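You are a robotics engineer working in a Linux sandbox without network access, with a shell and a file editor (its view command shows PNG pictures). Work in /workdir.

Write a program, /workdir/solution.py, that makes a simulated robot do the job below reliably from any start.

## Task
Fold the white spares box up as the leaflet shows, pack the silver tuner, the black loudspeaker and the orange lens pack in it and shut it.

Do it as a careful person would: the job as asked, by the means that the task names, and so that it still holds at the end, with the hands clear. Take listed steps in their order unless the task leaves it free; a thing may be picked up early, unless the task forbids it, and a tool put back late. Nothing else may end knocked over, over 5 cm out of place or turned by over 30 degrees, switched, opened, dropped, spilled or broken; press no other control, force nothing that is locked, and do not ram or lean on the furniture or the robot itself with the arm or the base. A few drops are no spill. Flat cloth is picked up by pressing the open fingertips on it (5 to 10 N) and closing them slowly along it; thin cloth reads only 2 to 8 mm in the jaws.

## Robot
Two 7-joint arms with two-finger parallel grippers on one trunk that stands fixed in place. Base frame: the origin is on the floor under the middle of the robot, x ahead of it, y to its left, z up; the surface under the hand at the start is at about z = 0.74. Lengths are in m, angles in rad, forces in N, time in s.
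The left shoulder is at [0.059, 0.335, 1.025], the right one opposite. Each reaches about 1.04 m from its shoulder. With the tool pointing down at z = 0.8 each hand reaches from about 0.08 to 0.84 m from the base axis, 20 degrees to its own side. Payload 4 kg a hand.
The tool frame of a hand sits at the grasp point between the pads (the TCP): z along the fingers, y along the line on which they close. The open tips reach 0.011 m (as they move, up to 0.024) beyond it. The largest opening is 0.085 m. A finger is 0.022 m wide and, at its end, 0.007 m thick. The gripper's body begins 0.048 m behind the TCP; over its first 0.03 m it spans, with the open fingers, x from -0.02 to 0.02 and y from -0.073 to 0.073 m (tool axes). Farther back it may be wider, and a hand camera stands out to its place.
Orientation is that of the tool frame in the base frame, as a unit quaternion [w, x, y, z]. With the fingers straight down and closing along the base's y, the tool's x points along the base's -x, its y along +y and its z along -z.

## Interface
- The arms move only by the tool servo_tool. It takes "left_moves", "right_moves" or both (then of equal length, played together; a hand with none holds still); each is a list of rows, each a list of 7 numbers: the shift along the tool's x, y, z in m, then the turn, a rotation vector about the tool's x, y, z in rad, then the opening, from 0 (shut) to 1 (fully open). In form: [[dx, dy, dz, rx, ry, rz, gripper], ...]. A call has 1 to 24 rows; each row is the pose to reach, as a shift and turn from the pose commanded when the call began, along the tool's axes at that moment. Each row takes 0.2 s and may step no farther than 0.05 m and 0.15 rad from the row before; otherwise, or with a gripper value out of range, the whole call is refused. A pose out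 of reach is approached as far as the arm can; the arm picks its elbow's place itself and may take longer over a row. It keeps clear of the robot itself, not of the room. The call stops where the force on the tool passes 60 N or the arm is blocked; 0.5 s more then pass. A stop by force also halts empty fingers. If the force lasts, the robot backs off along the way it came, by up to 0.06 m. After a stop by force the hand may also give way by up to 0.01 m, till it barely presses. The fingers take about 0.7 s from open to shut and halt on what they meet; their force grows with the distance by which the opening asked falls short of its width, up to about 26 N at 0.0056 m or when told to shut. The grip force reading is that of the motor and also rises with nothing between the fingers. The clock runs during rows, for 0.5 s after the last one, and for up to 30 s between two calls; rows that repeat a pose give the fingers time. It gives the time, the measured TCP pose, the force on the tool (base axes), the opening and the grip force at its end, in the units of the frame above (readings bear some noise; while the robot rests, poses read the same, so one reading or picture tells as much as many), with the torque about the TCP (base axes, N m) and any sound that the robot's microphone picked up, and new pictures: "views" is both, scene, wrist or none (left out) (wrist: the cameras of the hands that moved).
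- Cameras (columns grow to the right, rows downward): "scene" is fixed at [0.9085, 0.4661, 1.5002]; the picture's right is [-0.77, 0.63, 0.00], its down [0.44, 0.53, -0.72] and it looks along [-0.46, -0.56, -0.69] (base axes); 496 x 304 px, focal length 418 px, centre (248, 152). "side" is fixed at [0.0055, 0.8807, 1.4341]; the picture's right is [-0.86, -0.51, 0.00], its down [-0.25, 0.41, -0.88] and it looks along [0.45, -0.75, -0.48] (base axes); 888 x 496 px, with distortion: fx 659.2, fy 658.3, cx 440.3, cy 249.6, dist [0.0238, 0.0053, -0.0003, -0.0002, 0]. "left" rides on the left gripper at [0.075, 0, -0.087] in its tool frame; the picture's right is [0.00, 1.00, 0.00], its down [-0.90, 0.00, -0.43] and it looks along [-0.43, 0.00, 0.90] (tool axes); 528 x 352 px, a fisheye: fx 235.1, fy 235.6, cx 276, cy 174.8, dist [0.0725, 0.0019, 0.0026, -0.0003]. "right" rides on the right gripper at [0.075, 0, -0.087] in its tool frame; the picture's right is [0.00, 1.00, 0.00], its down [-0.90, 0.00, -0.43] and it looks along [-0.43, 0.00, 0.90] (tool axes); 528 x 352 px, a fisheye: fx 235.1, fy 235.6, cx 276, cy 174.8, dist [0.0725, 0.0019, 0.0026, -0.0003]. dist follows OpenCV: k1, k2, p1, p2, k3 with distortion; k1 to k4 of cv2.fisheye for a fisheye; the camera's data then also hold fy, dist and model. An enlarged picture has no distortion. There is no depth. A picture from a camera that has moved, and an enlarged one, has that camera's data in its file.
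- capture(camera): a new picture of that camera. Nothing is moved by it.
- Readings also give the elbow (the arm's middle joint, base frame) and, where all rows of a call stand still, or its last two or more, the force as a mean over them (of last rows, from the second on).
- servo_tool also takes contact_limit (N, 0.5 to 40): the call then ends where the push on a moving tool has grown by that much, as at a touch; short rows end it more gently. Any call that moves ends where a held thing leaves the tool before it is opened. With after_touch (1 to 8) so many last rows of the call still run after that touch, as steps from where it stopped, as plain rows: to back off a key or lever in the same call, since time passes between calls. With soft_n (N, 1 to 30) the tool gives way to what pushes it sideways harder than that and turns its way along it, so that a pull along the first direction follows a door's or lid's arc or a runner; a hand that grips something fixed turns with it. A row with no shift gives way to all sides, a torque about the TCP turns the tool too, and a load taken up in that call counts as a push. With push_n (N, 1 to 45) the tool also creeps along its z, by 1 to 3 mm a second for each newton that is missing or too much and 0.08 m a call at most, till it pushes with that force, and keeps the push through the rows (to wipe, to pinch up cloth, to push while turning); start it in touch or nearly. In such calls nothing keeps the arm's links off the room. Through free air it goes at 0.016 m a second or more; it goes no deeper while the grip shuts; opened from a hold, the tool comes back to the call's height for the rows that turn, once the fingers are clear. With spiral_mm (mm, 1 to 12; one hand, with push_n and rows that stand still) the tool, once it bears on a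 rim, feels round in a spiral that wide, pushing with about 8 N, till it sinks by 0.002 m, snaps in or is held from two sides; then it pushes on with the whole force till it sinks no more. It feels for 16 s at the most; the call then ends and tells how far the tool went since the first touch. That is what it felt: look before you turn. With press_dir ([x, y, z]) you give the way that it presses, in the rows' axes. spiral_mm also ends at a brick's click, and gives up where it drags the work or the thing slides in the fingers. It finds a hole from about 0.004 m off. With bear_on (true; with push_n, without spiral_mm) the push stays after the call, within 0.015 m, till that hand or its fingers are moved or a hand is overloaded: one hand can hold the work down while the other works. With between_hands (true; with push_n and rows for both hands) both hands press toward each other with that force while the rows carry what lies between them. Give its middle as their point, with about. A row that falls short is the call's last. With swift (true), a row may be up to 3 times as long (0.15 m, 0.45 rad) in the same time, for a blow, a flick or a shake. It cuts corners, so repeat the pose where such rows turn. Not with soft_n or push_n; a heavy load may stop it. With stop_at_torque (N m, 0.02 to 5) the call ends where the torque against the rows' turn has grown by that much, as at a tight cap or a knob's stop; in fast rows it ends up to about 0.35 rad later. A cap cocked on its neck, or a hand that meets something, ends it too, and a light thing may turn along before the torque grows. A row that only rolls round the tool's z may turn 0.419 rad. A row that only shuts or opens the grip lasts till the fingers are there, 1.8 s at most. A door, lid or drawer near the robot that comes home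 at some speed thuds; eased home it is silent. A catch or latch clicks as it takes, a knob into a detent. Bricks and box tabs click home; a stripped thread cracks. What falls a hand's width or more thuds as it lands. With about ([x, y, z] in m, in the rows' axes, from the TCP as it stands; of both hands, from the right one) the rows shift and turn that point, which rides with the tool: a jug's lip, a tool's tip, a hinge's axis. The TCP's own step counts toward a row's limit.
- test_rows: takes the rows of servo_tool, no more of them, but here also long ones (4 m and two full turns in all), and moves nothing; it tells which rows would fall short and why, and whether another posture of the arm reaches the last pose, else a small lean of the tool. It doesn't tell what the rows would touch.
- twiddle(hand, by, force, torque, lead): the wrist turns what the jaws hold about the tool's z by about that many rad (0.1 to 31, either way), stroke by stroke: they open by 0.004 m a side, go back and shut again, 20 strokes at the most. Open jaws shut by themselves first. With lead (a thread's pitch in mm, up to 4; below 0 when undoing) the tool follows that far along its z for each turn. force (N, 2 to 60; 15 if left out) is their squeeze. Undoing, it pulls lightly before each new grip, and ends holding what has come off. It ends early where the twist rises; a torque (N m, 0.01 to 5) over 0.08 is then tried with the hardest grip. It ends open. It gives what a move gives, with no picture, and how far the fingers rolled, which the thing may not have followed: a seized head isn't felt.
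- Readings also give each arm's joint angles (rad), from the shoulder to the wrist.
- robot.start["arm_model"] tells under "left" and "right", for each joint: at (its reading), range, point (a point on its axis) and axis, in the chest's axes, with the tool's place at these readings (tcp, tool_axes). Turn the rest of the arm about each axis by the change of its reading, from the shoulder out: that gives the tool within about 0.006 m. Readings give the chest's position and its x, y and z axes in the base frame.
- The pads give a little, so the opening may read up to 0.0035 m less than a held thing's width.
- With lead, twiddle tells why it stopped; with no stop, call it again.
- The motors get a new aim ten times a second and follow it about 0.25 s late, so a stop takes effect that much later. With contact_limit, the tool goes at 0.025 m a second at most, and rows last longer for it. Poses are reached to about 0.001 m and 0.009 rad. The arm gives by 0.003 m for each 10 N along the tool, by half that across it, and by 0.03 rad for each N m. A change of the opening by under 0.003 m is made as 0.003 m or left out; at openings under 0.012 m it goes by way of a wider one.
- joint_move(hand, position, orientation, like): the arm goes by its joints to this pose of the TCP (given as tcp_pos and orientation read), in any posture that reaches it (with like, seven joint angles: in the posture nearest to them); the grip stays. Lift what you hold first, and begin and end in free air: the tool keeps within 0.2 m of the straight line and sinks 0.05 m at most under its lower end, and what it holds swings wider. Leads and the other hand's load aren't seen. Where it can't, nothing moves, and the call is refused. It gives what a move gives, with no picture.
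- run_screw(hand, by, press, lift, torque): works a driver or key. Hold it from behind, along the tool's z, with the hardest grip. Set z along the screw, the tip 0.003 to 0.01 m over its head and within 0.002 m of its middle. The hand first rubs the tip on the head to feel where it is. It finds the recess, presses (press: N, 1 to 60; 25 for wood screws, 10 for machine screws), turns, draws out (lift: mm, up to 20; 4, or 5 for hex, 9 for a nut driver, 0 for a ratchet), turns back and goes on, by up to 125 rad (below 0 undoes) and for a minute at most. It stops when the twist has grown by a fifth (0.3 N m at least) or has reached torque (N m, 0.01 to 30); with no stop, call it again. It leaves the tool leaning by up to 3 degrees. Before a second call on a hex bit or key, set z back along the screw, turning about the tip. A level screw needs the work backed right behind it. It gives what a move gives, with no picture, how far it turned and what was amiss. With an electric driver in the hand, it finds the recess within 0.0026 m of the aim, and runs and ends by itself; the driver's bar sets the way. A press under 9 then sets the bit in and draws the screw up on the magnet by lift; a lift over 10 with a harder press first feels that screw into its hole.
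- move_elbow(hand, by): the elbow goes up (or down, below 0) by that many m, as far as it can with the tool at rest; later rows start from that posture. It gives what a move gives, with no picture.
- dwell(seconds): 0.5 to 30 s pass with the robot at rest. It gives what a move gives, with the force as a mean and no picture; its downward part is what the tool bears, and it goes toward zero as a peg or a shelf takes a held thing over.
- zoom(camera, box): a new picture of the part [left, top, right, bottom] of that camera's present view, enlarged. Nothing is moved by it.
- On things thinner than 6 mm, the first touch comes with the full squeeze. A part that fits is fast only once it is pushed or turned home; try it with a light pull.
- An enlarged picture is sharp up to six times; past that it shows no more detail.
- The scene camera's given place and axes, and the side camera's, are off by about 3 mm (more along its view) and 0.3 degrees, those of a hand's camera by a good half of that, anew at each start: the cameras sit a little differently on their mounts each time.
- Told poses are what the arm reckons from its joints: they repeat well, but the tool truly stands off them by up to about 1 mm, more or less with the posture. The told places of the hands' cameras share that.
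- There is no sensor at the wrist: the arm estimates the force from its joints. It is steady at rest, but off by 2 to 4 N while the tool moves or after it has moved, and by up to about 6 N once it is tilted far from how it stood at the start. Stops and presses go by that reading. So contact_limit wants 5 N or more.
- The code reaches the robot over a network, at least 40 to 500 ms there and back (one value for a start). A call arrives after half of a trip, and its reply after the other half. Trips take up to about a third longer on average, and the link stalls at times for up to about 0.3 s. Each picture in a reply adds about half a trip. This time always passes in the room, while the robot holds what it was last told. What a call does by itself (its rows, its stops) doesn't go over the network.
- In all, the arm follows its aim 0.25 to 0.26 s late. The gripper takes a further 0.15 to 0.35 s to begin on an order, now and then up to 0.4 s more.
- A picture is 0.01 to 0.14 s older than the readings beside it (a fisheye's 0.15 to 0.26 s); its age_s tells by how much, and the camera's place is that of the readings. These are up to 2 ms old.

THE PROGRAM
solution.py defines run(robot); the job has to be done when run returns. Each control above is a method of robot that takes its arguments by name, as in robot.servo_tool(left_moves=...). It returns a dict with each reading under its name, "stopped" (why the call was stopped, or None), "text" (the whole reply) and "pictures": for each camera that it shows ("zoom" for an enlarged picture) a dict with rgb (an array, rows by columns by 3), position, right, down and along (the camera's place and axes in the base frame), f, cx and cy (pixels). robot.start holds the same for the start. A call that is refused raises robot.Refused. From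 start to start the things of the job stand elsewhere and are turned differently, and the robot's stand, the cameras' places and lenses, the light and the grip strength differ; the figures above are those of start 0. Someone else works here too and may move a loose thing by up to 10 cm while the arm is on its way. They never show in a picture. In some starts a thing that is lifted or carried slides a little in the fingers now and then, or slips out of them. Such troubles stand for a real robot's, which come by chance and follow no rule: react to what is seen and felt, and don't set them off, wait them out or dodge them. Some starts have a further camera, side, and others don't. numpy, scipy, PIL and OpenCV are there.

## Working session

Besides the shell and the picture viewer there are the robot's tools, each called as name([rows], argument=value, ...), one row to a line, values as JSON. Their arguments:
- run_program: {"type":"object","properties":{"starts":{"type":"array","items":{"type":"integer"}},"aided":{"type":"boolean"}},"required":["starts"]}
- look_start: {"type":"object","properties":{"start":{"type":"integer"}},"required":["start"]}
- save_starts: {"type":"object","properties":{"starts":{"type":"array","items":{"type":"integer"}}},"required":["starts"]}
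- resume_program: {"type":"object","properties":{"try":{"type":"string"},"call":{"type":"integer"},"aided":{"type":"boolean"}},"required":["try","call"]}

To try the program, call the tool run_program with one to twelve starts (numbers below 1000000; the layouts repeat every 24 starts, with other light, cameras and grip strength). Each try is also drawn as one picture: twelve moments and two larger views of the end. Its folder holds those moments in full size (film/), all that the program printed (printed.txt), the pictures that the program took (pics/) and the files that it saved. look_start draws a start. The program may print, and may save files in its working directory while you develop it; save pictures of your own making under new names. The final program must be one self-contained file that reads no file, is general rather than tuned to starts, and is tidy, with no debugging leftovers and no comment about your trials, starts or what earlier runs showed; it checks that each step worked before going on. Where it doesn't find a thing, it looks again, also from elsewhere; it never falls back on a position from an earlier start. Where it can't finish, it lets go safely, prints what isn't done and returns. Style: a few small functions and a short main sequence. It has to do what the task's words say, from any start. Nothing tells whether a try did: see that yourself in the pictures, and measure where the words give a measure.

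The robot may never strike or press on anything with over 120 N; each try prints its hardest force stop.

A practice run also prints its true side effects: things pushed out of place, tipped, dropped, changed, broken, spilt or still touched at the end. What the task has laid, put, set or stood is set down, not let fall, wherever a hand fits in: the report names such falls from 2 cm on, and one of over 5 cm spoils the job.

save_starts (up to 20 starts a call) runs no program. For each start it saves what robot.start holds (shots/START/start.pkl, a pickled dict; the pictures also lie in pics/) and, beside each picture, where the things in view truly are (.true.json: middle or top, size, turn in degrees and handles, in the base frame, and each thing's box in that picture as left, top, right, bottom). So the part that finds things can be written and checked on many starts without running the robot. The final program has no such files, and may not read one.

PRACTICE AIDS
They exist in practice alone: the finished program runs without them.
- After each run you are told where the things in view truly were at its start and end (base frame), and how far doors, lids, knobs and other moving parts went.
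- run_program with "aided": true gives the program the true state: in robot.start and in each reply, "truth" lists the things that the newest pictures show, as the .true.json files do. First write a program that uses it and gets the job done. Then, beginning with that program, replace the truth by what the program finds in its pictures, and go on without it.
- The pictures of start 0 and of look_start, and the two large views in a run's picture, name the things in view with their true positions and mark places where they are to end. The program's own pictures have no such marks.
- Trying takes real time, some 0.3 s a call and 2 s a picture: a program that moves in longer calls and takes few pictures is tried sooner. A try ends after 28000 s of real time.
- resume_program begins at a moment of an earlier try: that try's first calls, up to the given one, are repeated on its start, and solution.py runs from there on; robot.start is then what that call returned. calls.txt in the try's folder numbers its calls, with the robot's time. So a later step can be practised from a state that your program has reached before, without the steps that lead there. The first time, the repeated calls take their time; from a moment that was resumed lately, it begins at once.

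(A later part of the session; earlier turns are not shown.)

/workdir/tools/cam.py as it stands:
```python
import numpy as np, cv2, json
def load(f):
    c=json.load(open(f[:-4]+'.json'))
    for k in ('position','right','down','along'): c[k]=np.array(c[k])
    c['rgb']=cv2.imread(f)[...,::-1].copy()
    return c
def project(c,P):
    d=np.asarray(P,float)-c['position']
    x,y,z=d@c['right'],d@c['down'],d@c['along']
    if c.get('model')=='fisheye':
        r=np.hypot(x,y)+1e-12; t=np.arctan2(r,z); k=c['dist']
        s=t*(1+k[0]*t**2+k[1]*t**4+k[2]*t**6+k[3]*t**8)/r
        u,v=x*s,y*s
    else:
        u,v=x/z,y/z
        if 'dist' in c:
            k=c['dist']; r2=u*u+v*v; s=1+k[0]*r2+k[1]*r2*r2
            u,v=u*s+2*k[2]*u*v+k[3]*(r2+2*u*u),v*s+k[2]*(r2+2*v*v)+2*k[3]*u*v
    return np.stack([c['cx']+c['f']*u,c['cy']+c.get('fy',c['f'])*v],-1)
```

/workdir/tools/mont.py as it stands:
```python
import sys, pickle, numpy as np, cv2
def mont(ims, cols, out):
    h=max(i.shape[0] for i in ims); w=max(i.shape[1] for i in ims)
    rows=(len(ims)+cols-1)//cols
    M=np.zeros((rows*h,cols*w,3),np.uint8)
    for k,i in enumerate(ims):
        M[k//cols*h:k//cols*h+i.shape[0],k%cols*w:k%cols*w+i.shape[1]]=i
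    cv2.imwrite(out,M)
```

View /workdir/view/a.png

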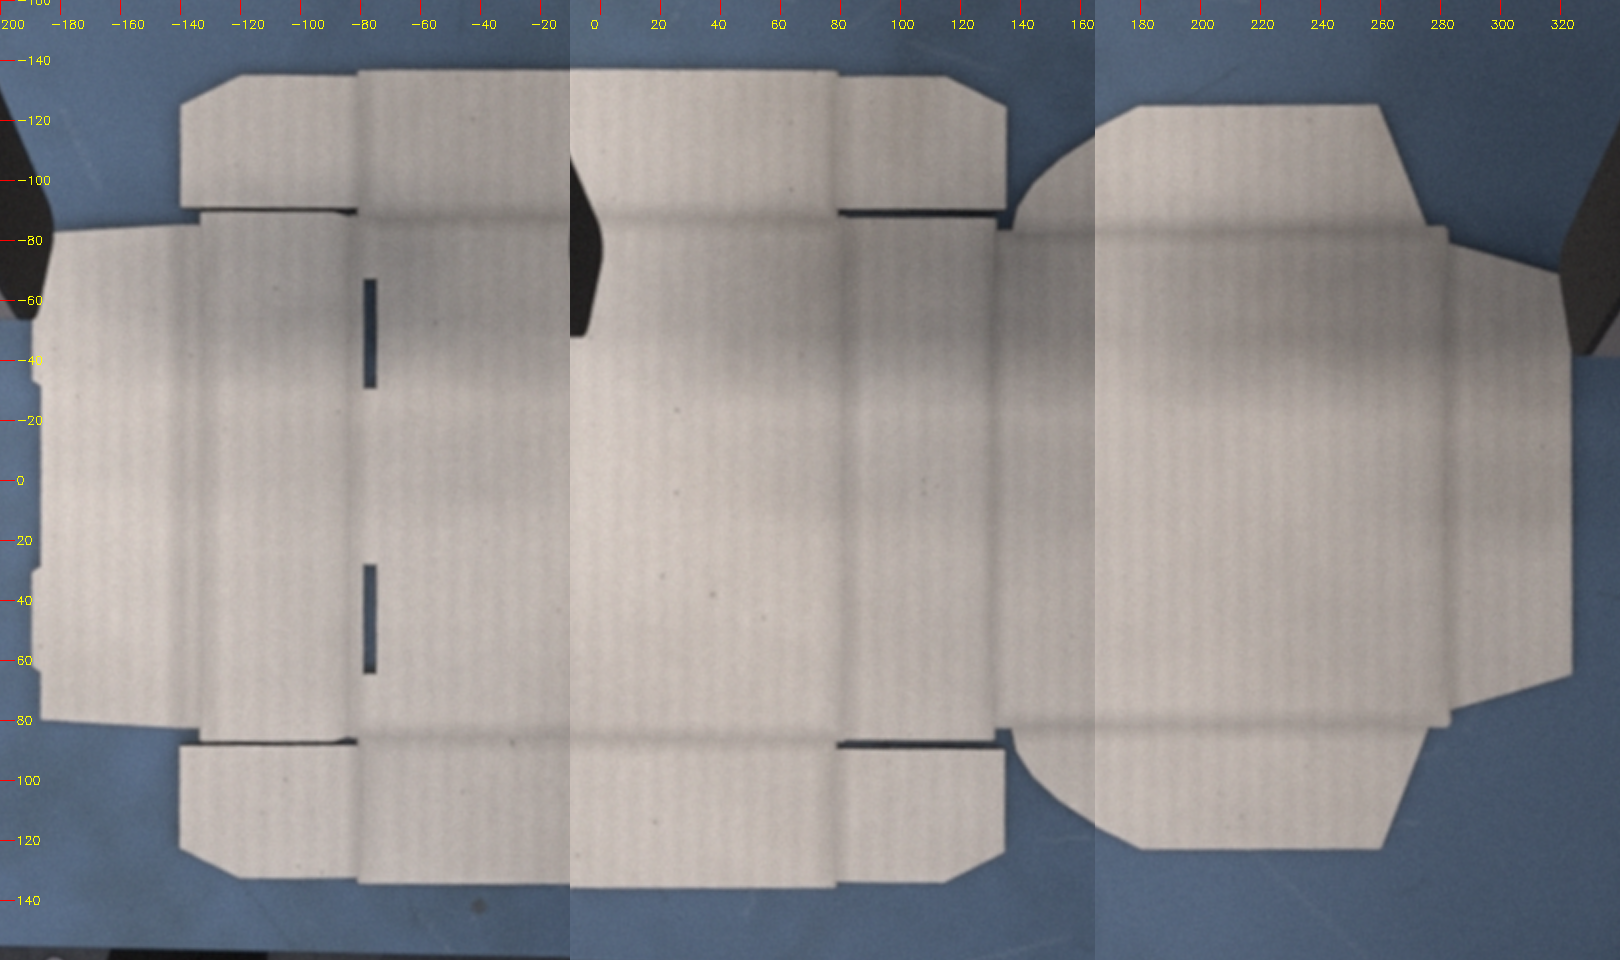

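View /workdir/view/b.png

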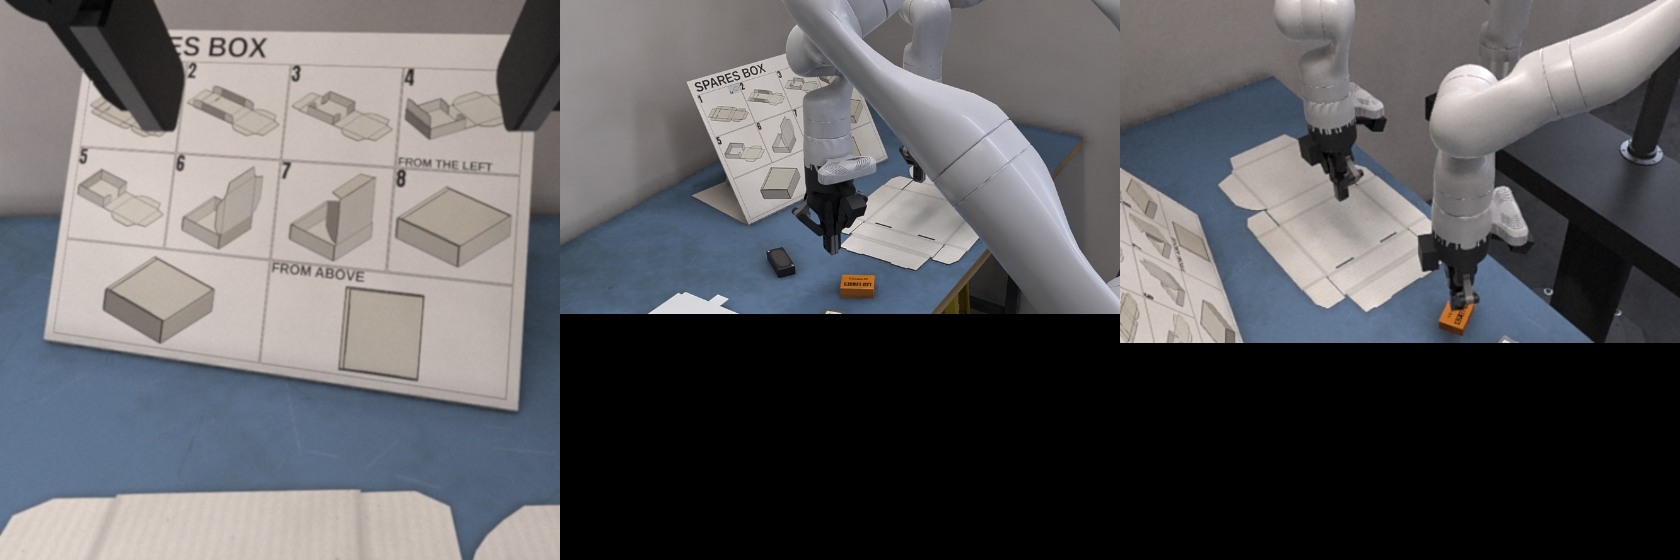

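```bash
cd /workdir
cat > lib0.py <<'E'
import numpy as np, cv2, json
from scipy.spatial.transform import Rotation as Rot
HANDS = ("left", "right")
rad = np.radians

def rot(axis, deg):
    return Rot.from_euler(axis, deg, degrees=True).as_matrix()

DOWN = np.diag([-1.0, 1, -1])

def reach(g):
    return 0.024 - 0.013 * g * g

class Rig:
    def __init__(s, robot):
        s.robot = robot; s.r = robot.start; s.cmd = {}; s.grip = {}; s.n = 0
        s.T = {}
        for h in HANDS:
            s.cmd[h] = s.pose(h); s.grip[h] = min(1.0, s.r[h + "_gripper_width"] / 0.085)
            if s.grip[h] < 0.03: s.grip[h] = 0.0
        s.note()
    def pose(s, h):
        q = s.r[h + "_orientation"]
        return np.array(s.r[h + "_tcp_pos"]), Rot.from_quat([q[1], q[2], q[3], q[0]]).as_matrix()
    def note(s):
        s.fresh = set()
        for t in s.r.get("truth") or []:
            n = t["name"].replace("white spares box", "").strip() or "box"
            s.T[n] = t; s.fresh.add(n)
    def call(s, name, **k):
        r = getattr(s.robot, name)(**k); s.n += 1
        if "left_tcp_pos" in r: s.r = r
        else: s.r = dict(s.r, truth=r.get("truth"))
        s.note()
        return r
    def move(s, left=None, right=None, step=0.04, turn=0.13, **opt):
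        """each: list of (p, R, g) waypoints"""
        ways = {h: w for h, w in (("left", left), ("right", right)) if w}
        rows = {h: [] for h in ways}
        last = {h: (*s.cmd[h], s.grip[h]) for h in ways}
        for i in range(max(map(len, ways.values()))):
            nxt = {h: w[min(i, len(w) - 1)] for h, w in ways.items()}
            w = {h: Rot.from_matrix(last[h][1].T @ nxt[h][1]).as_rotvec() for h in ways}
            n = max(int(max(np.linalg.norm(nxt[h][0] - last[h][0]) / step, np.linalg.norm(w[h]) / turn)) + 1 for h in ways)
            for h in ways:
                for k in range(1, n + 1):
                    rows[h].append((last[h][0] + (nxt[h][0] - last[h][0]) * k / n, last[h][1] @ Rot.from_rotvec(w[h] * k / n).as_matrix(), nxt[h][2]))
            last = nxt
        N = len(next(iter(rows.values())))
        i = 0
        while i < N:
            j = min(N, i + 24)
            for h in ways:
                for k in range(i, j):
                    if Rot.from_matrix(s.cmd[h][1].T @ rows[h][k][1]).magnitude() > 2.0: j = k; break
            a = {}
            for h in ways:
                p0, R0 = s.cmd[h]
                a[h + "_moves"] = [[*map(float, R0.T @ (p - p0)), *map(float, Rot.from_matrix(R0.T @ R).as_rotvec()), float(g)] for p, R, g in rows[h][i:j]]
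            r = s.call("servo_tool", **a, **opt)
            for h in ways:
                s.cmd[h] = rows[h][j - 1][:2]; s.grip[h] = rows[h][j - 1][2]
                if r["stopped"] or "push_n" in opt: s.cmd[h] = s.pose(h)
            if r["stopped"]:
                print("STOP", r["stopped"][:200]); break
            i = j
        for l in r["text"].split("\n"):
            if not l.startswith(("time", "left_", "right_", "chest", "left joints", "right joints")) and l.strip(): print("   >", l[:230])
        return r
    def frame(s, c, yaw):
        s.c = np.array([c[0], c[1], 0.74]); s.B = rot("z", yaw)
    def at(s, tip, R, g=0.0):
        """tip in box mm; R in box frame"""
        Rw = s.B @ R
        return s.c + s.B @ np.array(tip, float) / 1000 - Rw[:, 2] * reach(g), Rw, g
    def tip(s, h):
        p, R = s.pose(h)
        return s.B.T @ (p + R[:, 2] * reach(s.grip[h]) - s.c) * 1000
    def show(s, tag, *names):
        b = s.T.get("box")
        out = f"[{s.n}] {s.r['time']:.0f}s {tag}: "
        for h in HANDS:
            out += f"{h[0].upper()}{np.round(s.tip(h), 1).tolist()} F{np.round(s.B.T @ s.r[h + '_contact_force'], 0).astype(int).tolist()} "
        if b:
            d = s.B.T @ (np.array(b["centre"]) - s.c) * 1000
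            out += f"box{np.round(d).astype(int).tolist()} y{b['yaw']:.0f} t{b['tilt']} "
        for n, t in s.T.items():
            if "now" in t and n in s.fresh and (abs(t["now"]) > 1.5 or n in names):
                out += f"{''.join(w[0] for w in n.split()).upper()}={t['now']:.0f} "
        print(out)

def tool(yaw=0, lean=0, towards=0):
    """box-frame tool orientation: yaw 0 has the camera on the box's +x side; the wrist leans toward the box azimuth `towards`"""
    ax = np.array([-np.sin(rad(towards)), np.cos(rad(towards)), 0])
    return Rot.from_rotvec(ax * rad(lean)).as_matrix() @ rot("z", yaw + 180) @ DOWN
E
cat > e.py <<'E'
def run(robot):
    g = Rig(robot); g.frame([0.5588, -0.2152], -178.8)
    L = tool(0, 35, -90); R = tool(90, 0)
    g.move(left=[g.at([0, -40, 120], L)], right=[g.at([150, 30, 120], R)])
    g.show("above")
    g.move(left=[g.at([0, -40, 20], L)], right=[g.at([150, 30, 15], R)])
    g.move(right=[g.at([150, 30, -5], R)], contact_limit=5, step=0.002); g.show("table")
    print(g.r["text"])
    g.move(left=[g.at([0, -40, -5], L)], contact_limit=10, step=0.002); g.show("hold")
    g.move(right=[g.at([150, 30, 0.7], R)]); g.show("low")
    for x in (145, 143, 142, 141):
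        g.move(right=[g.at([x, 30, 0.7], R)]); g.show("in")
    for a in (5, 10, 20, 30, 45, 60):
        g.move(right=[g.at([86.5 + 47.5 * np.cos(rad(a)) + 7, 30, 0.7 + 47.5 * np.sin(rad(a))], R)], step=0.002); g.show(f"arc{a}", "right side")
    g.call("zoom", camera="scene", box=[120, 80, 280, 220]); g.show("pic")
    g.move(right=[g.at([160, 30, 42], R)]); g.show("rel")
    g.call("dwell", seconds=10); g.show("dwell")
E
cat lib0.py e.py > solution.py
```

```text
(no output)
```

run_program(starts=[0], aided=true)

```text
start 0: the program ran to its end; ended at 34 s after 18 calls; force stops 0; side effects: sb box is still touched; picture: runs/006_start0/film.png
truly, at the start (base frame, m): white spares box middle [0.559, -0.215, 0.741], turned -179.0 degrees; silver tuner middle [0.513, 0.183, 0.748], turned 106.0 degrees; white spares box inside top [0.559, -0.217, 0.743], turned -179.0 degrees; black loudspeaker middle [0.691, 0.078, 0.749], turned -34.0 degrees; orange lens pack middle [0.531, 0.071, 0.75], turned 28.0 degrees; white spares box right back ear middle [0.45, -0.323, 0.741], turned to 0.0 degrees (shut 90.0, open 0.0); white spares box right side middle [0.448, -0.217, 0.741], turned to 0.0 degrees (shut 90.0, open 0.0); white spares box back wall middle [0.561, -0.321, 0.741], turned to -0.0 degrees (shut 90.0, open 0.0); white spares box right lid wing middle [0.462, -0.428, 0.741], turned to 0.0 degrees (shut 90.0, open 0.0); black panel frame middle [0.516, 0.365, 0.744], turned -90.0 degrees; white spares box lid middle [0.563, -0.422, 0.741], turned to 0.0 degrees (shut 90.0, open 0.0); white spares box right front ear middle [0.446, -0.11, 0.741], turned to -0.0 degrees (shut 90.0, open 0.0); white spares box front wall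 middle [0.557, -0.109, 0.741], turned to -0.0 degrees (shut 90.0, open 0.0); white spares box left back ear middle [0.672, -0.319, 0.741], turned to 0.0 degrees (shut 90.0, open 0.0); white spares box left side middle [0.67, -0.213, 0.741], turned to 0.0 degrees (shut 90.0, open 0.0); small diffuser middle [0.696, 0.355, 0.761], turned -90.0 degrees
truly, at the end (base frame, m): white spares box middle [0.559, -0.216, 0.741], turned -179.0 degrees; silver tuner middle [0.513, 0.183, 0.748], turned 106.0 degrees; white spares box inside top [0.559, -0.217, 0.743], turned -179.0 degrees; black loudspeaker middle [0.691, 0.078, 0.749], turned -34.0 degrees; orange lens pack middle [0.531, 0.071, 0.75], turned 28.0 degrees; white spares box front wall middle [0.557, -0.109, 0.742], turned to 0.0 degrees (shut 90.0, open 0.0); white spares box wall top middle [0.557, -0.081, 0.742], turned to -0.0 degrees (shut 90.0, open 0.0); white spares box right side middle [0.448, -0.218, 0.742], turned to 0.0 degrees (shut 90.0, open 0.0); white spares box inner wall middle [0.556, -0.054, 0.742], turned to -0.0 degrees (shut 90.0, open 0.0); white spares box right front ear middle [0.446, -0.11, 0.742], turned to 0.0 degrees (shut 90.0, open 0.0); white spares box left front ear middle [0.668, -0.106, 0.742], turned to 0.0 degrees (shut 90.0, open 0.0); white spares box left side middle [0.671, -0.213, 0.742], turned to 0.0 degrees (shut 90.0, open 0.0); white spares box right back ear middle [0.451, -0.324, 0.742], turned to 0.0 degrees (shut 90.0, open 0.0); white spares box back wall middle [0.562, -0.322, 0.741], turned to 0.0 degrees (shut 90.0, open 0.0); white spares box left back ear middle [0.673, -0.319, 0.742], turned to 0.0 degrees (shut 90.0, open 0.0); white spares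 box right lid wing middle [0.463, -0.428, 0.741], turned to 0.0 degrees (shut 90.0, open 0.0)
truly, parts that move: white spares box right back ear turns from 90 (shut) to 0 (open) degrees: 0 at the start, 0 to 0 on the way, 0 at the end; white spares box right side turns from 90 (shut) to 0 (open) degrees: 0 at the start, 0 to 0 on the way, 0 at the end; white spares box back wall turns from 90 (shut) to 0 (open) degrees: -0 at the start, -0 to -0 on the way, 0 at the end; white spares box right lid wing turns from 90 (shut) to 0 (open) degrees: 0 at the start, 0 to 0 on the way, 0 at the end; white spares box lid turns from 90 (shut) to 0 (open) degrees: 0 at the start, 0 to 0 on the way, 0 at the end; white spares box right front ear turns from 90 (shut) to 0 (open) degrees: -0 at the start, -0 to -0 on the way, 0 at the end; white spares box front wall turns from 90 (shut) to 0 (open) degrees: -0 at the start, -0 to -0 on the way, 0 at the end; white spares box left back ear turns from 90 (shut) to 0 (open) degrees: 0 at the start, 0 to 0 on the way, 0 at the end
 a turn about the tool's z of: [6.109, 0.0]
chest position: [-0.0001, -0.0001, 1.0248]
chest axes: [[1.0, 0.0, 0.0], [0.0, 1.0, 0.0], [0.0, 0.0, 1.0]]
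STOP stopped in row 13 (left hand): the force on the tool changed by as much as was asked; the commanded pose now lies on the row's line, as far along as the tool got
   > stopped in row 13 (left hand): the force on the tool changed by as much as was asked; the commanded pose now lies on the row's line, as far along as the tool got
[4] 10s hold: L[-0.1, -39.6, 5.1] F[-1, -1, 2] R[153.8, 29.3, 15.0] F[-2, 0, 2] box[-1, 1, 1] y-179 t0 
[5] 11s low: L[0.2, -39.9, 5.1] F[-1, 0, 2] R[153.6, 29.1, 20.8] F[0, 0, 0] box[0, 1, 1] y-179 t0 
   > right hand out of reach, approached as far as the arm can: row 1 (row 1: joint 6, 7 at its end (1 is at the shoulder); short by 0.003 m and 0.0 rad)
[6] 12s in: L[0.2, -39.9, 5.1] F[-1, 0, 2] R[151.9, 29.3, 21.6] F[0, -1, 0] box[0, 1, 1] y-179 t0 
[7] 12s in: L[0.2, -39.9, 5.1] F[-1, 0, 2] R[150.9, 30.1, 21.6] F[-1, -1, 0] box[0, 1, 1] y-179 t0 
[8] 13s in: L[0.2, -39.9, 5.1] F[-1, 0, 2] R[150.4, 30.8, 21.6] F[0, -1, 0] box[0, 1, 1] y-179 t0 
[9] 14s in: L[0.3, -39.9, 5.1] F[-1, 0, 2] R[150.5, 30.7, 21.6] F[-1, -1, 0] box[0, 1, 1] y-179 t0 
[10] 15s arc5: L[0.3, -39.9, 5.1] F[-1, 0, 2] R[150.4, 30.6, 25.3] F[-1, 0, -1] box[0, 1, 1] y-179 t0 RS=0 
[11] 16s arc10: L[0.3, -39.9, 5.1] F[-1, 0, 2] R[149.9, 30.7, 30.4] F[-2, -1, 2] box[0, 1, 1] y-179 t0 RS=0 
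[12] 18s arc20: L[0.3, -39.9, 5.1] F[-1, 0, 2] R[147.5, 30.9, 38.1] F[-2, 0, 0] box[0, 1, 1] y-179 t0 RS=0 
[13] 20s arc30: L[0.3, -39.9, 5.1] F[-1, 0, 2] R[145.3, 29.8, 46.0] F[0, 1, 0] box[0, 1, 1] y-179 t0 RS=0 
   > right hand out of reach, approached as far as the arm can: row 4 (row 4: joint 6, 7 at its end (1 is at the shoulder); short by 0.003 m and 0.0 rad)
[14] 21s arc45: L[0.3, -39.9, 5.1] F[-1, 0, 2] R[142.6, 30.4, 50.4] F[0, 0, 0] box[0, 1, 1] y-179 t0 RS=0 
   > right hand out of reach, approached as far as the arm can: row 5 (row 5: joint 6, 7 at its end (1 is at the shoulder); short by 0.004 m and 0.0 rad)
[15] 23s arc60: L[0.3, -39.9, 5.1] F[-1, 0, 2] R[138.7, 27.9, 54.3] F[0, -1, 0] box[0, 1, 1] y-179 t0 RS=0 
[16] 23s pic: L[0.3, -39.9, 5.1] F[-1, 0, 2] R[138.7, 27.9, 54.3] F[0, -1, 0] box[0, 1, 1] y-179 t0 
[17] 24s rel: L[0.3, -39.9, 5.1] F[-1, 0, 2] R[181.7, 27.1, 54.5] F[-2, 1, 0] box[0, 1, 1] y-179 t0 
[18] 34s dwell: L[0.1, -39.9, 5.1] F[-1, 0, 2] R[181.7, 26.9, 54.3] F[-2, 0, 1] box[0, 1, 1] y-179 t0
```

```bash
cd /workdir; grep -a "allow" runs/006_start0/printed.txt; sed -i 's/if r\["stopped"\] or "push_n" in opt: s.cmd/if r["stopped"] or "push_n" in opt or h + " hand out of reach" in r["text"]: s.cmd/; s/print("STOP", r\["stopped"\]\[:200\]); break/break/; s/print("   >", l\[:230\])/print("   >", l.split("; the commanded")[0][:200])/' lib0.py; sed -i 's/R = tool(90, 0)/R = tool(-90, 0)/; /print(g.r\["text"\])/d; s/\[120, 80, 280, 220\]/[110, 90, 290, 230]/' e.py; sed -i 's/    g.move(right=\[g.at(\[150, 30, 0.7\], R)\]); g.show("low")/    g.move(left=[g.at([0, -40, 2], L)]); g.move(right=[g.at([150, 30, 0.7], R)]); g.show("low")/' e.py; cat lib0.py e.py > solution.py
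```

```text
right joints allow a turn about the tool's z of: [6.109, 0.0]
```

run_program(starts=[0], aided=true)

```text
start 0: the program ran to its end; ended at 36 s after 19 calls; force stops 0; side effects: sb box is still touched; picture: runs/007_start0/film.png
truly, at the start (base frame, m): white spares box middle [0.559, -0.215, 0.741], turned -179.0 degrees; silver tuner middle [0.513, 0.183, 0.748], turned 106.0 degrees; white spares box inside top [0.559, -0.217, 0.743], turned -179.0 degrees; black loudspeaker middle [0.691, 0.078, 0.749], turned -34.0 degrees; orange lens pack middle [0.531, 0.071, 0.75], turned 28.0 degrees; white spares box right back ear middle [0.45, -0.323, 0.741], turned to 0.0 degrees (shut 90.0, open 0.0); white spares box right side middle [0.448, -0.217, 0.741], turned to 0.0 degrees (shut 90.0, open 0.0); white spares box back wall middle [0.561, -0.321, 0.741], turned to -0.0 degrees (shut 90.0, open 0.0); white spares box right lid wing middle [0.462, -0.428, 0.741], turned to 0.0 degrees (shut 90.0, open 0.0); black panel frame middle [0.516, 0.365, 0.744], turned -90.0 degrees; white spares box lid middle [0.563, -0.422, 0.741], turned to 0.0 degrees (shut 90.0, open 0.0); white spares box right front ear middle [0.446, -0.11, 0.741], turned to -0.0 degrees (shut 90.0, open 0.0); white spares box front wall middle [0.557, -0.109, 0.741], turned to -0.0 degrees (shut 90.0, open 0.0); white spares box left back ear middle [0.672, -0.319, 0.741], turned to 0.0 degrees (shut 90.0, open 0.0); white spares box left side middle [0.67, -0.213, 0.741], turned to 0.0 degrees (shut 90.0, open 0.0); small diffuser middle [0.696, 0.355, 0.761], turned -90.0 degrees
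truly, at the end (base frame, m): white spares box middle [0.559, -0.216, 0.741], turned -179.0 degrees; silver tuner middle [0.513, 0.183, 0.748], turned 106.0 degrees; white spares box inside top [0.56, -0.217, 0.743], turned -179.0 degrees; black loudspeaker middle [0.691, 0.078, 0.749], turned -34.0 degrees; orange lens pack middle [0.531, 0.071, 0.75], turned 28.0 degrees; white spares box front wall middle [0.557, -0.109, 0.741], turned to 0.0 degrees (shut 90.0, open 0.0); white spares box wall top middle [0.557, -0.082, 0.741], turned to -0.0 degrees (shut 90.0, open 0.0); white spares box right side middle [0.448, -0.218, 0.741], turned to 0.0 degrees (shut 90.0, open 0.0); white spares box inner wall middle [0.556, -0.054, 0.741], turned to -0.0 degrees (shut 90.0, open 0.0); white spares box right back ear middle [0.451, -0.324, 0.742], turned to 0.0 degrees (shut 90.0, open 0.0); white spares box left front ear middle [0.668, -0.106, 0.742], turned to 0.0 degrees (shut 90.0, open 0.0); white spares box right front ear middle [0.446, -0.11, 0.742], turned to 0.0 degrees (shut 90.0, open 0.0); white spares box left side middle [0.671, -0.213, 0.742], turned to 0.0 degrees (shut 90.0, open 0.0); white spares box back wall middle [0.562, -0.322, 0.741], turned to 0.0 degrees (shut 90.0, open 0.0); white spares box left back ear middle [0.672, -0.319, 0.742], turned to 0.0 degrees (shut 90.0, open 0.0); white spares box right lid wing middle [0.463, -0.428, 0.742], turned to 0.0 degrees (shut 90.0, open 0.0)
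truly, parts that move: white spares box right back ear turns from 90 (shut) to 0 (open) degrees: 0 at the start, 0 to 0 on the way, 0 at the end; white spares box right side turns from 90 (shut) to 0 (open) degrees: 0 at the start, 0 to 0 on the way, 0 at the end; white spares box back wall turns from 90 (shut) to 0 (open) degrees: -0 at the start, -0 to -0 on the way, 0 at the end; white spares box right lid wing turns from 90 (shut) to 0 (open) degrees: 0 at the start, 0 to 0 on the way, 0 at the end; white spares box lid turns from 90 (shut) to 0 (open) degrees: 0 at the start, 0 to 0 on the way, 0 at the end; white spares box right front ear turns from 90 (shut) to 0 (open) degrees: -0 at the start, -0 to -0 on the way, 0 at the end; white spares box front wall turns from 90 (shut) to 0 (open) degrees: -0 at the start, -0 to -0 on the way, 0 at the end; white spares box left back ear turns from 90 (shut) to 0 (open) degrees: 0 at the start, 0 to 0 on the way, 0 at the end
[1] 3s above: L[0.0, -39.7, 120.0] F[-2, -1, -1] R[149.7, 29.5, 119.9] F[-1, -1, 1] box[0, 0, 1] y-179 t0 
   > stopped in row 10 (right hand): the force on the tool changed by as much as was asked
[3] 7s table: L[-0.1, -40.0, 20.4] F[-1, 0, -1] R[149.9, 29.2, -0.3] F[-1, -1, 3] box[0, 0, 1] y-179 t0 
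   > stopped in row 13 (left hand): the force on the tool changed by as much as was asked
[4] 10s hold: L[-0.5, -39.6, 5.5] F[-1, 0, 2] R[149.8, 29.3, -0.2] F[-2, 0, 3] box[0, 1, 1] y-179 t0 
[6] 12s low: L[-0.6, -39.8, 5.1] F[-1, 1, 5] R[150.3, 30.3, 1.0] F[-1, -1, 2] box[0, 1, 1] y-179 t0 
[7] 13s in: L[-0.6, -39.8, 5.1] F[-1, 1, 5] R[144.6, 29.9, 1.4] F[-1, 0, 0] box[0, 1, 1] y-179 t0 
[8] 13s in: L[-0.6, -39.8, 5.1] F[-1, 1, 5] R[143.0, 29.8, 1.6] F[0, 0, -1] box[0, 1, 1] y-179 t0 
[9] 14s in: L[-0.6, -39.8, 5.1] F[-1, 1, 5] R[141.8, 29.9, 1.1] F[-1, 0, 0] box[0, 1, 1] y-179 t0 
[10] 15s in: L[-0.6, -39.8, 5.1] F[-1, 1, 5] R[141.0, 30.6, 1.4] F[-1, -1, 0] box[0, 1, 1] y-179 t0 
[11] 16s arc5: L[-0.6, -39.8, 5.1] F[-1, 1, 5] R[140.8, 29.7, 4.5] F[-1, -2, 0] box[0, 1, 1] y-179 t0 RS=0 
[12] 17s arc10: L[-0.6, -39.8, 5.1] F[-1, 1, 5] R[140.3, 29.9, 9.0] F[-2, 0, 0] box[0, 1, 1] y-179 t0 RS=0 
[13] 19s arc20: L[-0.6, -39.8, 5.1] F[-1, 1, 5] R[137.8, 29.8, 16.6] F[-1, 0, -1] box[0, 1, 1] y-179 t0 RS=0 
[14] 20s arc30: L[-0.6, -39.8, 5.1] F[-1, 1, 5] R[134.5, 30.3, 25.0] F[0, 1, -1] box[0, 1, 1] y-179 t0 RS=0 
[15] 22s arc45: L[-0.6, -39.8, 5.1] F[-1, 1, 5] R[126.8, 30.4, 34.6] F[-1, -1, -1] box[0, 1, 1] y-179 t0 RS=0 
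[16] 24s arc60: L[-0.6, -39.8, 5.1] F[-1, 1, 5] R[117.3, 30.0, 42.0] F[-1, -1, 0] box[0, 1, 1] y-179 t0 RS=0 
[17] 24s pic: L[-0.6, -39.8, 5.1] F[-1, 1, 5] R[117.3, 30.0, 42.0] F[-1, -1, 0] box[0, 1, 1] y-179 t0 
[18] 25s rel: L[-0.6, -39.8, 5.1] F[-1, 1, 5] R[160.0, 30.9, 42.6] F[-2, 0, 1] box[0, 1, 1] y-179 t0 
[19] 36s dwell: L[-0.6, -39.8, 5.1] F[-1, 1, 5] R[159.8, 30.7, 42.3] F[-2, 0, 2] box[0, 1, 1] y-179 t0
```

```bash
cd /workdir; cat >> lib0.py <<'E'

def project(c, P):
    d = np.asarray(P, float) - c["position"]
    x, y, z = d @ c["right"], d @ c["down"], d @ c["along"]
    if c.get("model") == "fisheye":
        r = np.hypot(x, y) + 1e-12; t = np.arctan2(r, z); k = c["dist"]
        s = t * (1 + k[0] * t**2 + k[1] * t**4 + k[2] * t**6 + k[3] * t**8) / r
        u, v = x * s, y * s
    else:
        u, v = x / z, y / z
    return np.stack([c["cx"] + c["f"] * u, c["cy"] + c.get("fy", c["f"]) * v], -1)

CAMS = {"scene": None}
def peek(g, cam, pt, size):
    if cam in HANDS:
        p, R = g.pose(cam)
        c = dict(position=p + R @ [0.075, 0, -0.087], right=R[:, 1], down=R @ [-0.903, 0, -0.43], along=R @ [-0.43, 0, 0.903], f=235.1, cx=276, cy=175, model="fisheye", dist=[0.0725, 0.0019, 0.0026, -0.0003]); W, H = 528, 352
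    elif cam in g.robot.start.get("pictures", {}):
        c = g.robot.start["pictures"][cam]; H, W = c["rgb"].shape[:2]
    else:
        c = g.robot.capture(camera=cam)["pictures"][cam]; H, W = c["rgb"].shape[:2]
        g.robot.start.setdefault("pictures", {})[cam] = c
    P = g.c + g.B @ np.array(pt, float) / 1000
    u, v = project(c, P); w = size / 2000 * c["f"] / np.linalg.norm(P - c["position"]); h = w * H / W
    try:
        g.call("zoom", camera=cam, box=[int(max(0, u - w)), int(max(0, v - h)), int(min(W, u + w)), int(min(H, v + h))])
    except Exception as e:
        print("peek", cam, str(e)[:80])
E
cat > e.py <<'E'
def run(robot):
    g = Rig(robot); g.frame([0.5588, -0.2152], -178.8)
    L = tool(0, 35, -90); R = tool(-90, 0)
    g.move(left=[g.at([0, -40, 120], L)], right=[g.at([150, 30, 120], R)])
    g.move(left=[g.at([0, -40, 20], L)], right=[g.at([150, 30, 15], R)])
    g.move(left=[g.at([0, -40, 6], L), g.at([0, -40, 1], L)], right=[g.at([150, 30, 3], R), g.at([150, 30, -0.5], R)], step=0.004); g.show("low")
    for x in (143, 141, 139, 137):
        g.move(right=[g.at([x, 30, -0.5], R)]); g.show("in")
    peek(g, "left", [140, 30, 10], 80)
    peek(g, "right", [140, 30, 10], 80)
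    peek(g, "side", [0, 0, 10], 400)
    for a in (5, 10, 20, 30, 45, 60):
        g.move(right=[g.at([86.5 + 47.5 * np.cos(rad(a)) + 3, 30, -0.5 + 47.5 * np.sin(rad(a))], R)], step=0.002); g.show(f"arc{a}", "right side")
    g.move(right=[g.at([160, 30, 42], R)]); g.show("rel")
    g.call("dwell", seconds=10); g.show("dwell")
E
cat lib0.py e.py > solution.py
cat > tools/zz.py <<'E'
import sys,glob; sys.path.insert(0,'/workdir/tools')
from mont import *
# zz.py [run] [cols] [width] [indices]
run=sorted(glob.glob('/workdir/runs/*'))[-1] if len(sys.argv)<2 or sys.argv[1]=='-' else glob.glob(f'/workdir/runs/{sys.argv[1]}*')[0]
cols=int(sys.argv[2]) if len(sys.argv)>2 else 3; W=int(sys.argv[3]) if len(sys.argv)>3 else 500
fs=[f for f in sorted(glob.glob(run+'/pics/*.png')) if '/000_' not in f]
if len(sys.argv)>4: fs=[fs[i] for i in eval(sys.argv[4])]
ims=[]
for f in fs:
    i=cv2.imread(f); i=cv2.resize(i,None,fx=W/i.shape[1],fy=W/i.shape[1],interpolation=cv2.INTER_AREA)
    i=((i/255.)**0.8*255).astype(np.uint8)
    cv2.putText(i,f.split('/')[-1][:-4],(3,14),0,0.45,(0,255,255)); ims.append(i)
print(run,len(fs)); mont(ims,cols,'/workdir/view/a.png')
E
```

```text
(no output)
```

run_program(starts=[0], aided=true)

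```text
start 0: the program ran to its end; ended at 30 s after 18 calls; force stops 0; side effects: sb box is still touched; picture: runs/008_start0/film.png
truly, at the start (base frame, m): white spares box middle [0.559, -0.215, 0.741], turned -179.0 degrees; silver tuner middle [0.513, 0.183, 0.748], turned 106.0 degrees; white spares box inside top [0.559, -0.217, 0.743], turned -179.0 degrees; black loudspeaker middle [0.691, 0.078, 0.749], turned -34.0 degrees; orange lens pack middle [0.531, 0.071, 0.75], turned 28.0 degrees; white spares box right back ear middle [0.45, -0.323, 0.741], turned to 0.0 degrees (shut 90.0, open 0.0); white spares box right side middle [0.448, -0.217, 0.741], turned to 0.0 degrees (shut 90.0, open 0.0); white spares box back wall middle [0.561, -0.321, 0.741], turned to -0.0 degrees (shut 90.0, open 0.0); white spares box right lid wing middle [0.462, -0.428, 0.741], turned to 0.0 degrees (shut 90.0, open 0.0); black panel frame middle [0.516, 0.365, 0.744], turned -90.0 degrees; white spares box lid middle [0.563, -0.422, 0.741], turned to 0.0 degrees (shut 90.0, open 0.0); white spares box right front ear middle [0.446, -0.11, 0.741], turned to -0.0 degrees (shut 90.0, open 0.0); white spares box front wall middle [0.557, -0.109, 0.741], turned to -0.0 degrees (shut 90.0, open 0.0); white spares box left back ear middle [0.672, -0.319, 0.741], turned to 0.0 degrees (shut 90.0, open 0.0); white spares box left side middle [0.67, -0.213, 0.741], turned to 0.0 degrees (shut 90.0, open 0.0); small diffuser middle [0.696, 0.355, 0.761], turned -90.0 degrees
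truly, at the end (base frame, m): white spares box middle [0.563, -0.215, 0.741], turned -178.0 degrees; silver tuner middle [0.513, 0.183, 0.748], turned 106.0 degrees; white spares box inside top [0.563, -0.217, 0.743], turned -178.0 degrees; black loudspeaker middle [0.691, 0.078, 0.749], turned -34.0 degrees; orange lens pack middle [0.531, 0.071, 0.75], turned 28.0 degrees; white spares box front wall middle [0.559, -0.109, 0.741], turned to 0.0 degrees (shut 90.0, open 0.0); white spares box wall top middle [0.559, -0.081, 0.742], turned to -0.0 degrees (shut 90.0, open 0.0); white spares box right side middle [0.452, -0.219, 0.742], turned to 0.2 degrees (shut 90.0, open 0.0); white spares box inner wall middle [0.558, -0.054, 0.742], turned to -0.0 degrees (shut 90.0, open 0.0); white spares box right back ear middle [0.455, -0.324, 0.742], turned to 0.0 degrees (shut 90.0, open 0.0); white spares box right front ear middle [0.448, -0.111, 0.742], turned to 0.0 degrees (shut 90.0, open 0.0); white spares box left front ear middle [0.67, -0.104, 0.742], turned to 0.0 degrees (shut 90.0, open 0.0); white spares box left side middle [0.674, -0.212, 0.741], turned to 0.0 degrees (shut 90.0, open 0.0); white spares box back wall middle [0.566, -0.321, 0.741], turned to 0.0 degrees (shut 90.0, open 0.0); white spares box left back ear middle [0.677, -0.317, 0.742], turned to 0.0 degrees (shut 90.0, open 0.0); white spares box right lid wing middle [0.468, -0.429, 0.742], turned to 0.0 degrees (shut 90.0, open 0.0)
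truly, parts that move: white spares box right back ear turns from 90 (shut) to 0 (open) degrees: 0 at the start, 0 to 0 on the way, 0 at the end; white spares box right side turns from 90 (shut) to 0 (open) degrees: 0 at the start, 0 to 0.2 on the way, 0.2 at the end; white spares box back wall turns from 90 (shut) to 0 (open) degrees: -0 at the start, -0 to -0 on the way, 0 at the end; white spares box right lid wing turns from 90 (shut) to 0 (open) degrees: 0 at the start, 0 to 0 on the way, 0 at the end; white spares box lid turns from 90 (shut) to 0 (open) degrees: 0 at the start, 0 to 0 on the way, 0 at the end; white spares box right front ear turns from 90 (shut) to 0 (open) degrees: -0 at the start, -0 to -0 on the way, 0 at the end; white spares box front wall turns from 90 (shut) to 0 (open) degrees: -0 at the start, -0 to -0 on the way, 0 at the end; white spares box left back ear turns from 90 (shut) to 0 (open) degrees: 0 at the start, 0 to 0 on the way, 0 at the end
[3] 6s low: L[-0.4, -39.5, 4.9] F[-1, -1, 1] R[150.0, 30.0, -0.2] F[-2, 0, 2] box[0, 0, 1] y-179 t0 
[4] 7s in: L[-0.4, -39.5, 4.9] F[-1, -1, 2] R[142.3, 29.7, -0.1] F[-3, -1, 0] box[0, 0, 1] y-179 t0 
[5] 8s in: L[-0.4, -39.5, 4.9] F[-1, 0, 2] R[141.6, 29.1, 0.0] F[-3, 1, 1] box[0, 0, 1] y-179 t0 
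[6] 9s in: L[-1.2, -39.7, 5.0] F[-2, 0, 2] R[139.9, 30.1, 0.0] F[0, 0, 2] box[-1, 0, 1] y-179 t0 
[7] 9s in: L[-1.9, -40.0, 4.9] F[-2, -1, 3] R[137.0, 30.2, 0.2] F[4, 0, 0] box[-4, 0, 1] y-178 t0 
[11] 11s arc5: L[-2.0, -40.0, 4.9] F[-2, -1, 3] R[136.2, 28.9, 4.1] F[0, 0, 1] box[-4, 0, 1] y-178 t0 RS=0 
[12] 12s arc10: L[-2.0, -40.0, 4.9] F[-2, -1, 3] R[136.2, 29.8, 8.1] F[0, -2, -1] box[-4, 0, 1] y-178 t0 RS=0 
[13] 14s arc20: L[-2.0, -39.9, 4.9] F[-2, -1, 3] R[134.4, 29.8, 15.9] F[0, 1, -1] box[-4, 0, 1] y-178 t0 RS=0 
[14] 15s arc30: L[-2.0, -39.9, 4.9] F[-2, -1, 3] R[130.8, 29.8, 23.5] F[0, 0, -1] box[-4, 0, 1] y-178 t0 RS=0 
[15] 17s arc45: L[-1.9, -39.9, 4.9] F[-2, -1, 3] R[122.9, 30.1, 32.8] F[-1, 0, -1] box[-4, 0, 1] y-178 t0 RS=0 
[16] 19s arc60: L[-1.9, -39.9, 4.9] F[-2, -1, 3] R[113.6, 29.1, 40.5] F[0, 0, 0] box[-4, 0, 1] y-178 t0 RS=0 
[17] 20s rel: L[-1.9, -39.9, 4.9] F[-2, -1, 3] R[160.5, 29.8, 42.0] F[1, -1, 1] box[-4, 0, 1] y-178 t0 
[18] 30s dwell: L[-1.9, -39.8, 4.9] F[-2, -1, 3] R[160.4, 29.7, 41.8] F[1, 0, 1] box[-4, 0, 1] y-178 t0
```

```bash
cd /workdir; python3 tools/zz.py - 3 520
```

```text
/workdir/runs/008_start0 3
```

View /workdir/view/a.png

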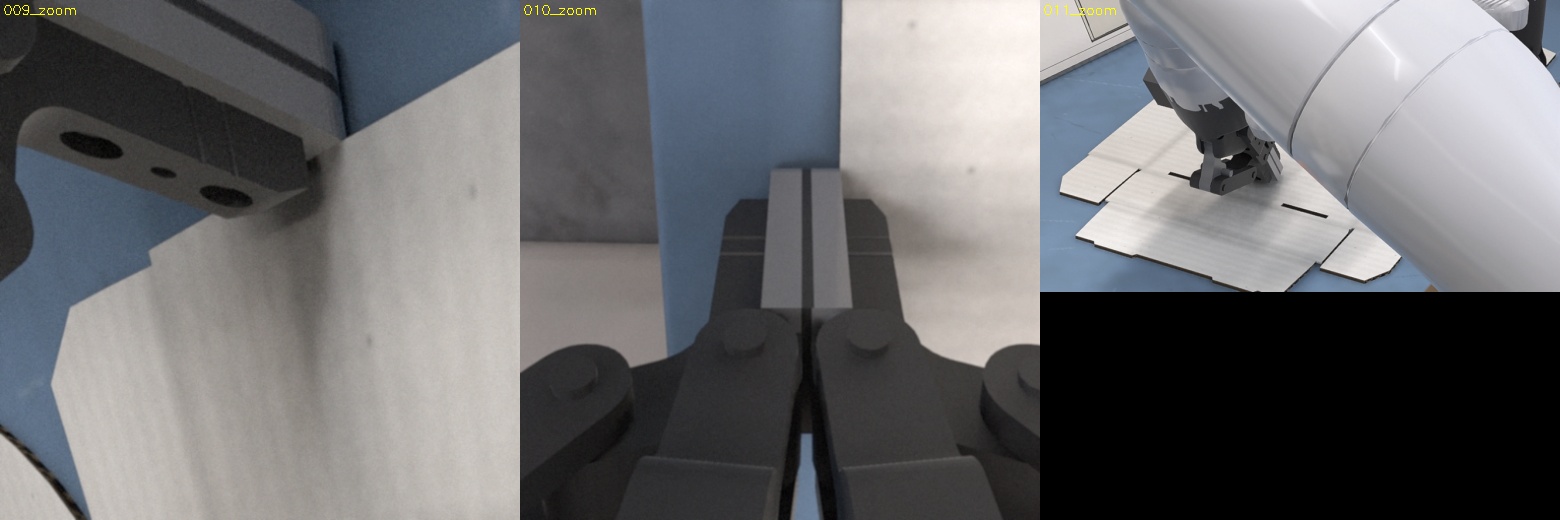

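```bash
cd /workdir; cat > e.py <<'E'
def run(robot):
    g = Rig(robot); g.frame([0.5588, -0.2152], -178.8)
    L = tool(-270+360-360, 30, -90); R = tool(-180, 0)
    L = tool(90-360, 30, -90)
    g.move(left=[g.at([0, -40, 160], tool(0, 0))], right=[g.at([160, 40, 120], tool(-90))])
    L = tool(-90, 30, -90)
    g.move(left=[g.at([0, -40, 120], L)], right=[g.at([160, 40, 120], R)])
    g.move(left=[g.at([0, -40, 20], L)], right=[g.at([160, 40, 15], R)]); g.show("a")
    for z in (8, 5, 2, -1, -4):
        g.move(left=[g.at([0, -40, z], L)]*3); g.show(f"hold{z}")
    g.move(right=[g.at([152, 40, 3], R), g.at([152, 40, 0], R)], step=0.004); g.show("low")
    for x in (147, 145, 143):
        g.move(right=[g.at([x, 40, 0], R)]); g.show("in")
    for a in (5, 10, 20, 30, 45, 60):
        g.move(right=[g.at([86.5 + 45.5 * np.cos(rad(a)) + 11, 40, 45.5 * np.sin(rad(a))], R)], step=0.002); g.show(f"arc{a}", "right side")
    g.move(right=[g.at([160, 40, 42], R)]); g.show("rel")
    g.call("dwell", seconds=10); g.show("dwell")
E
cat lib0.py e.py > solution.py
```

```text
(no output)
```

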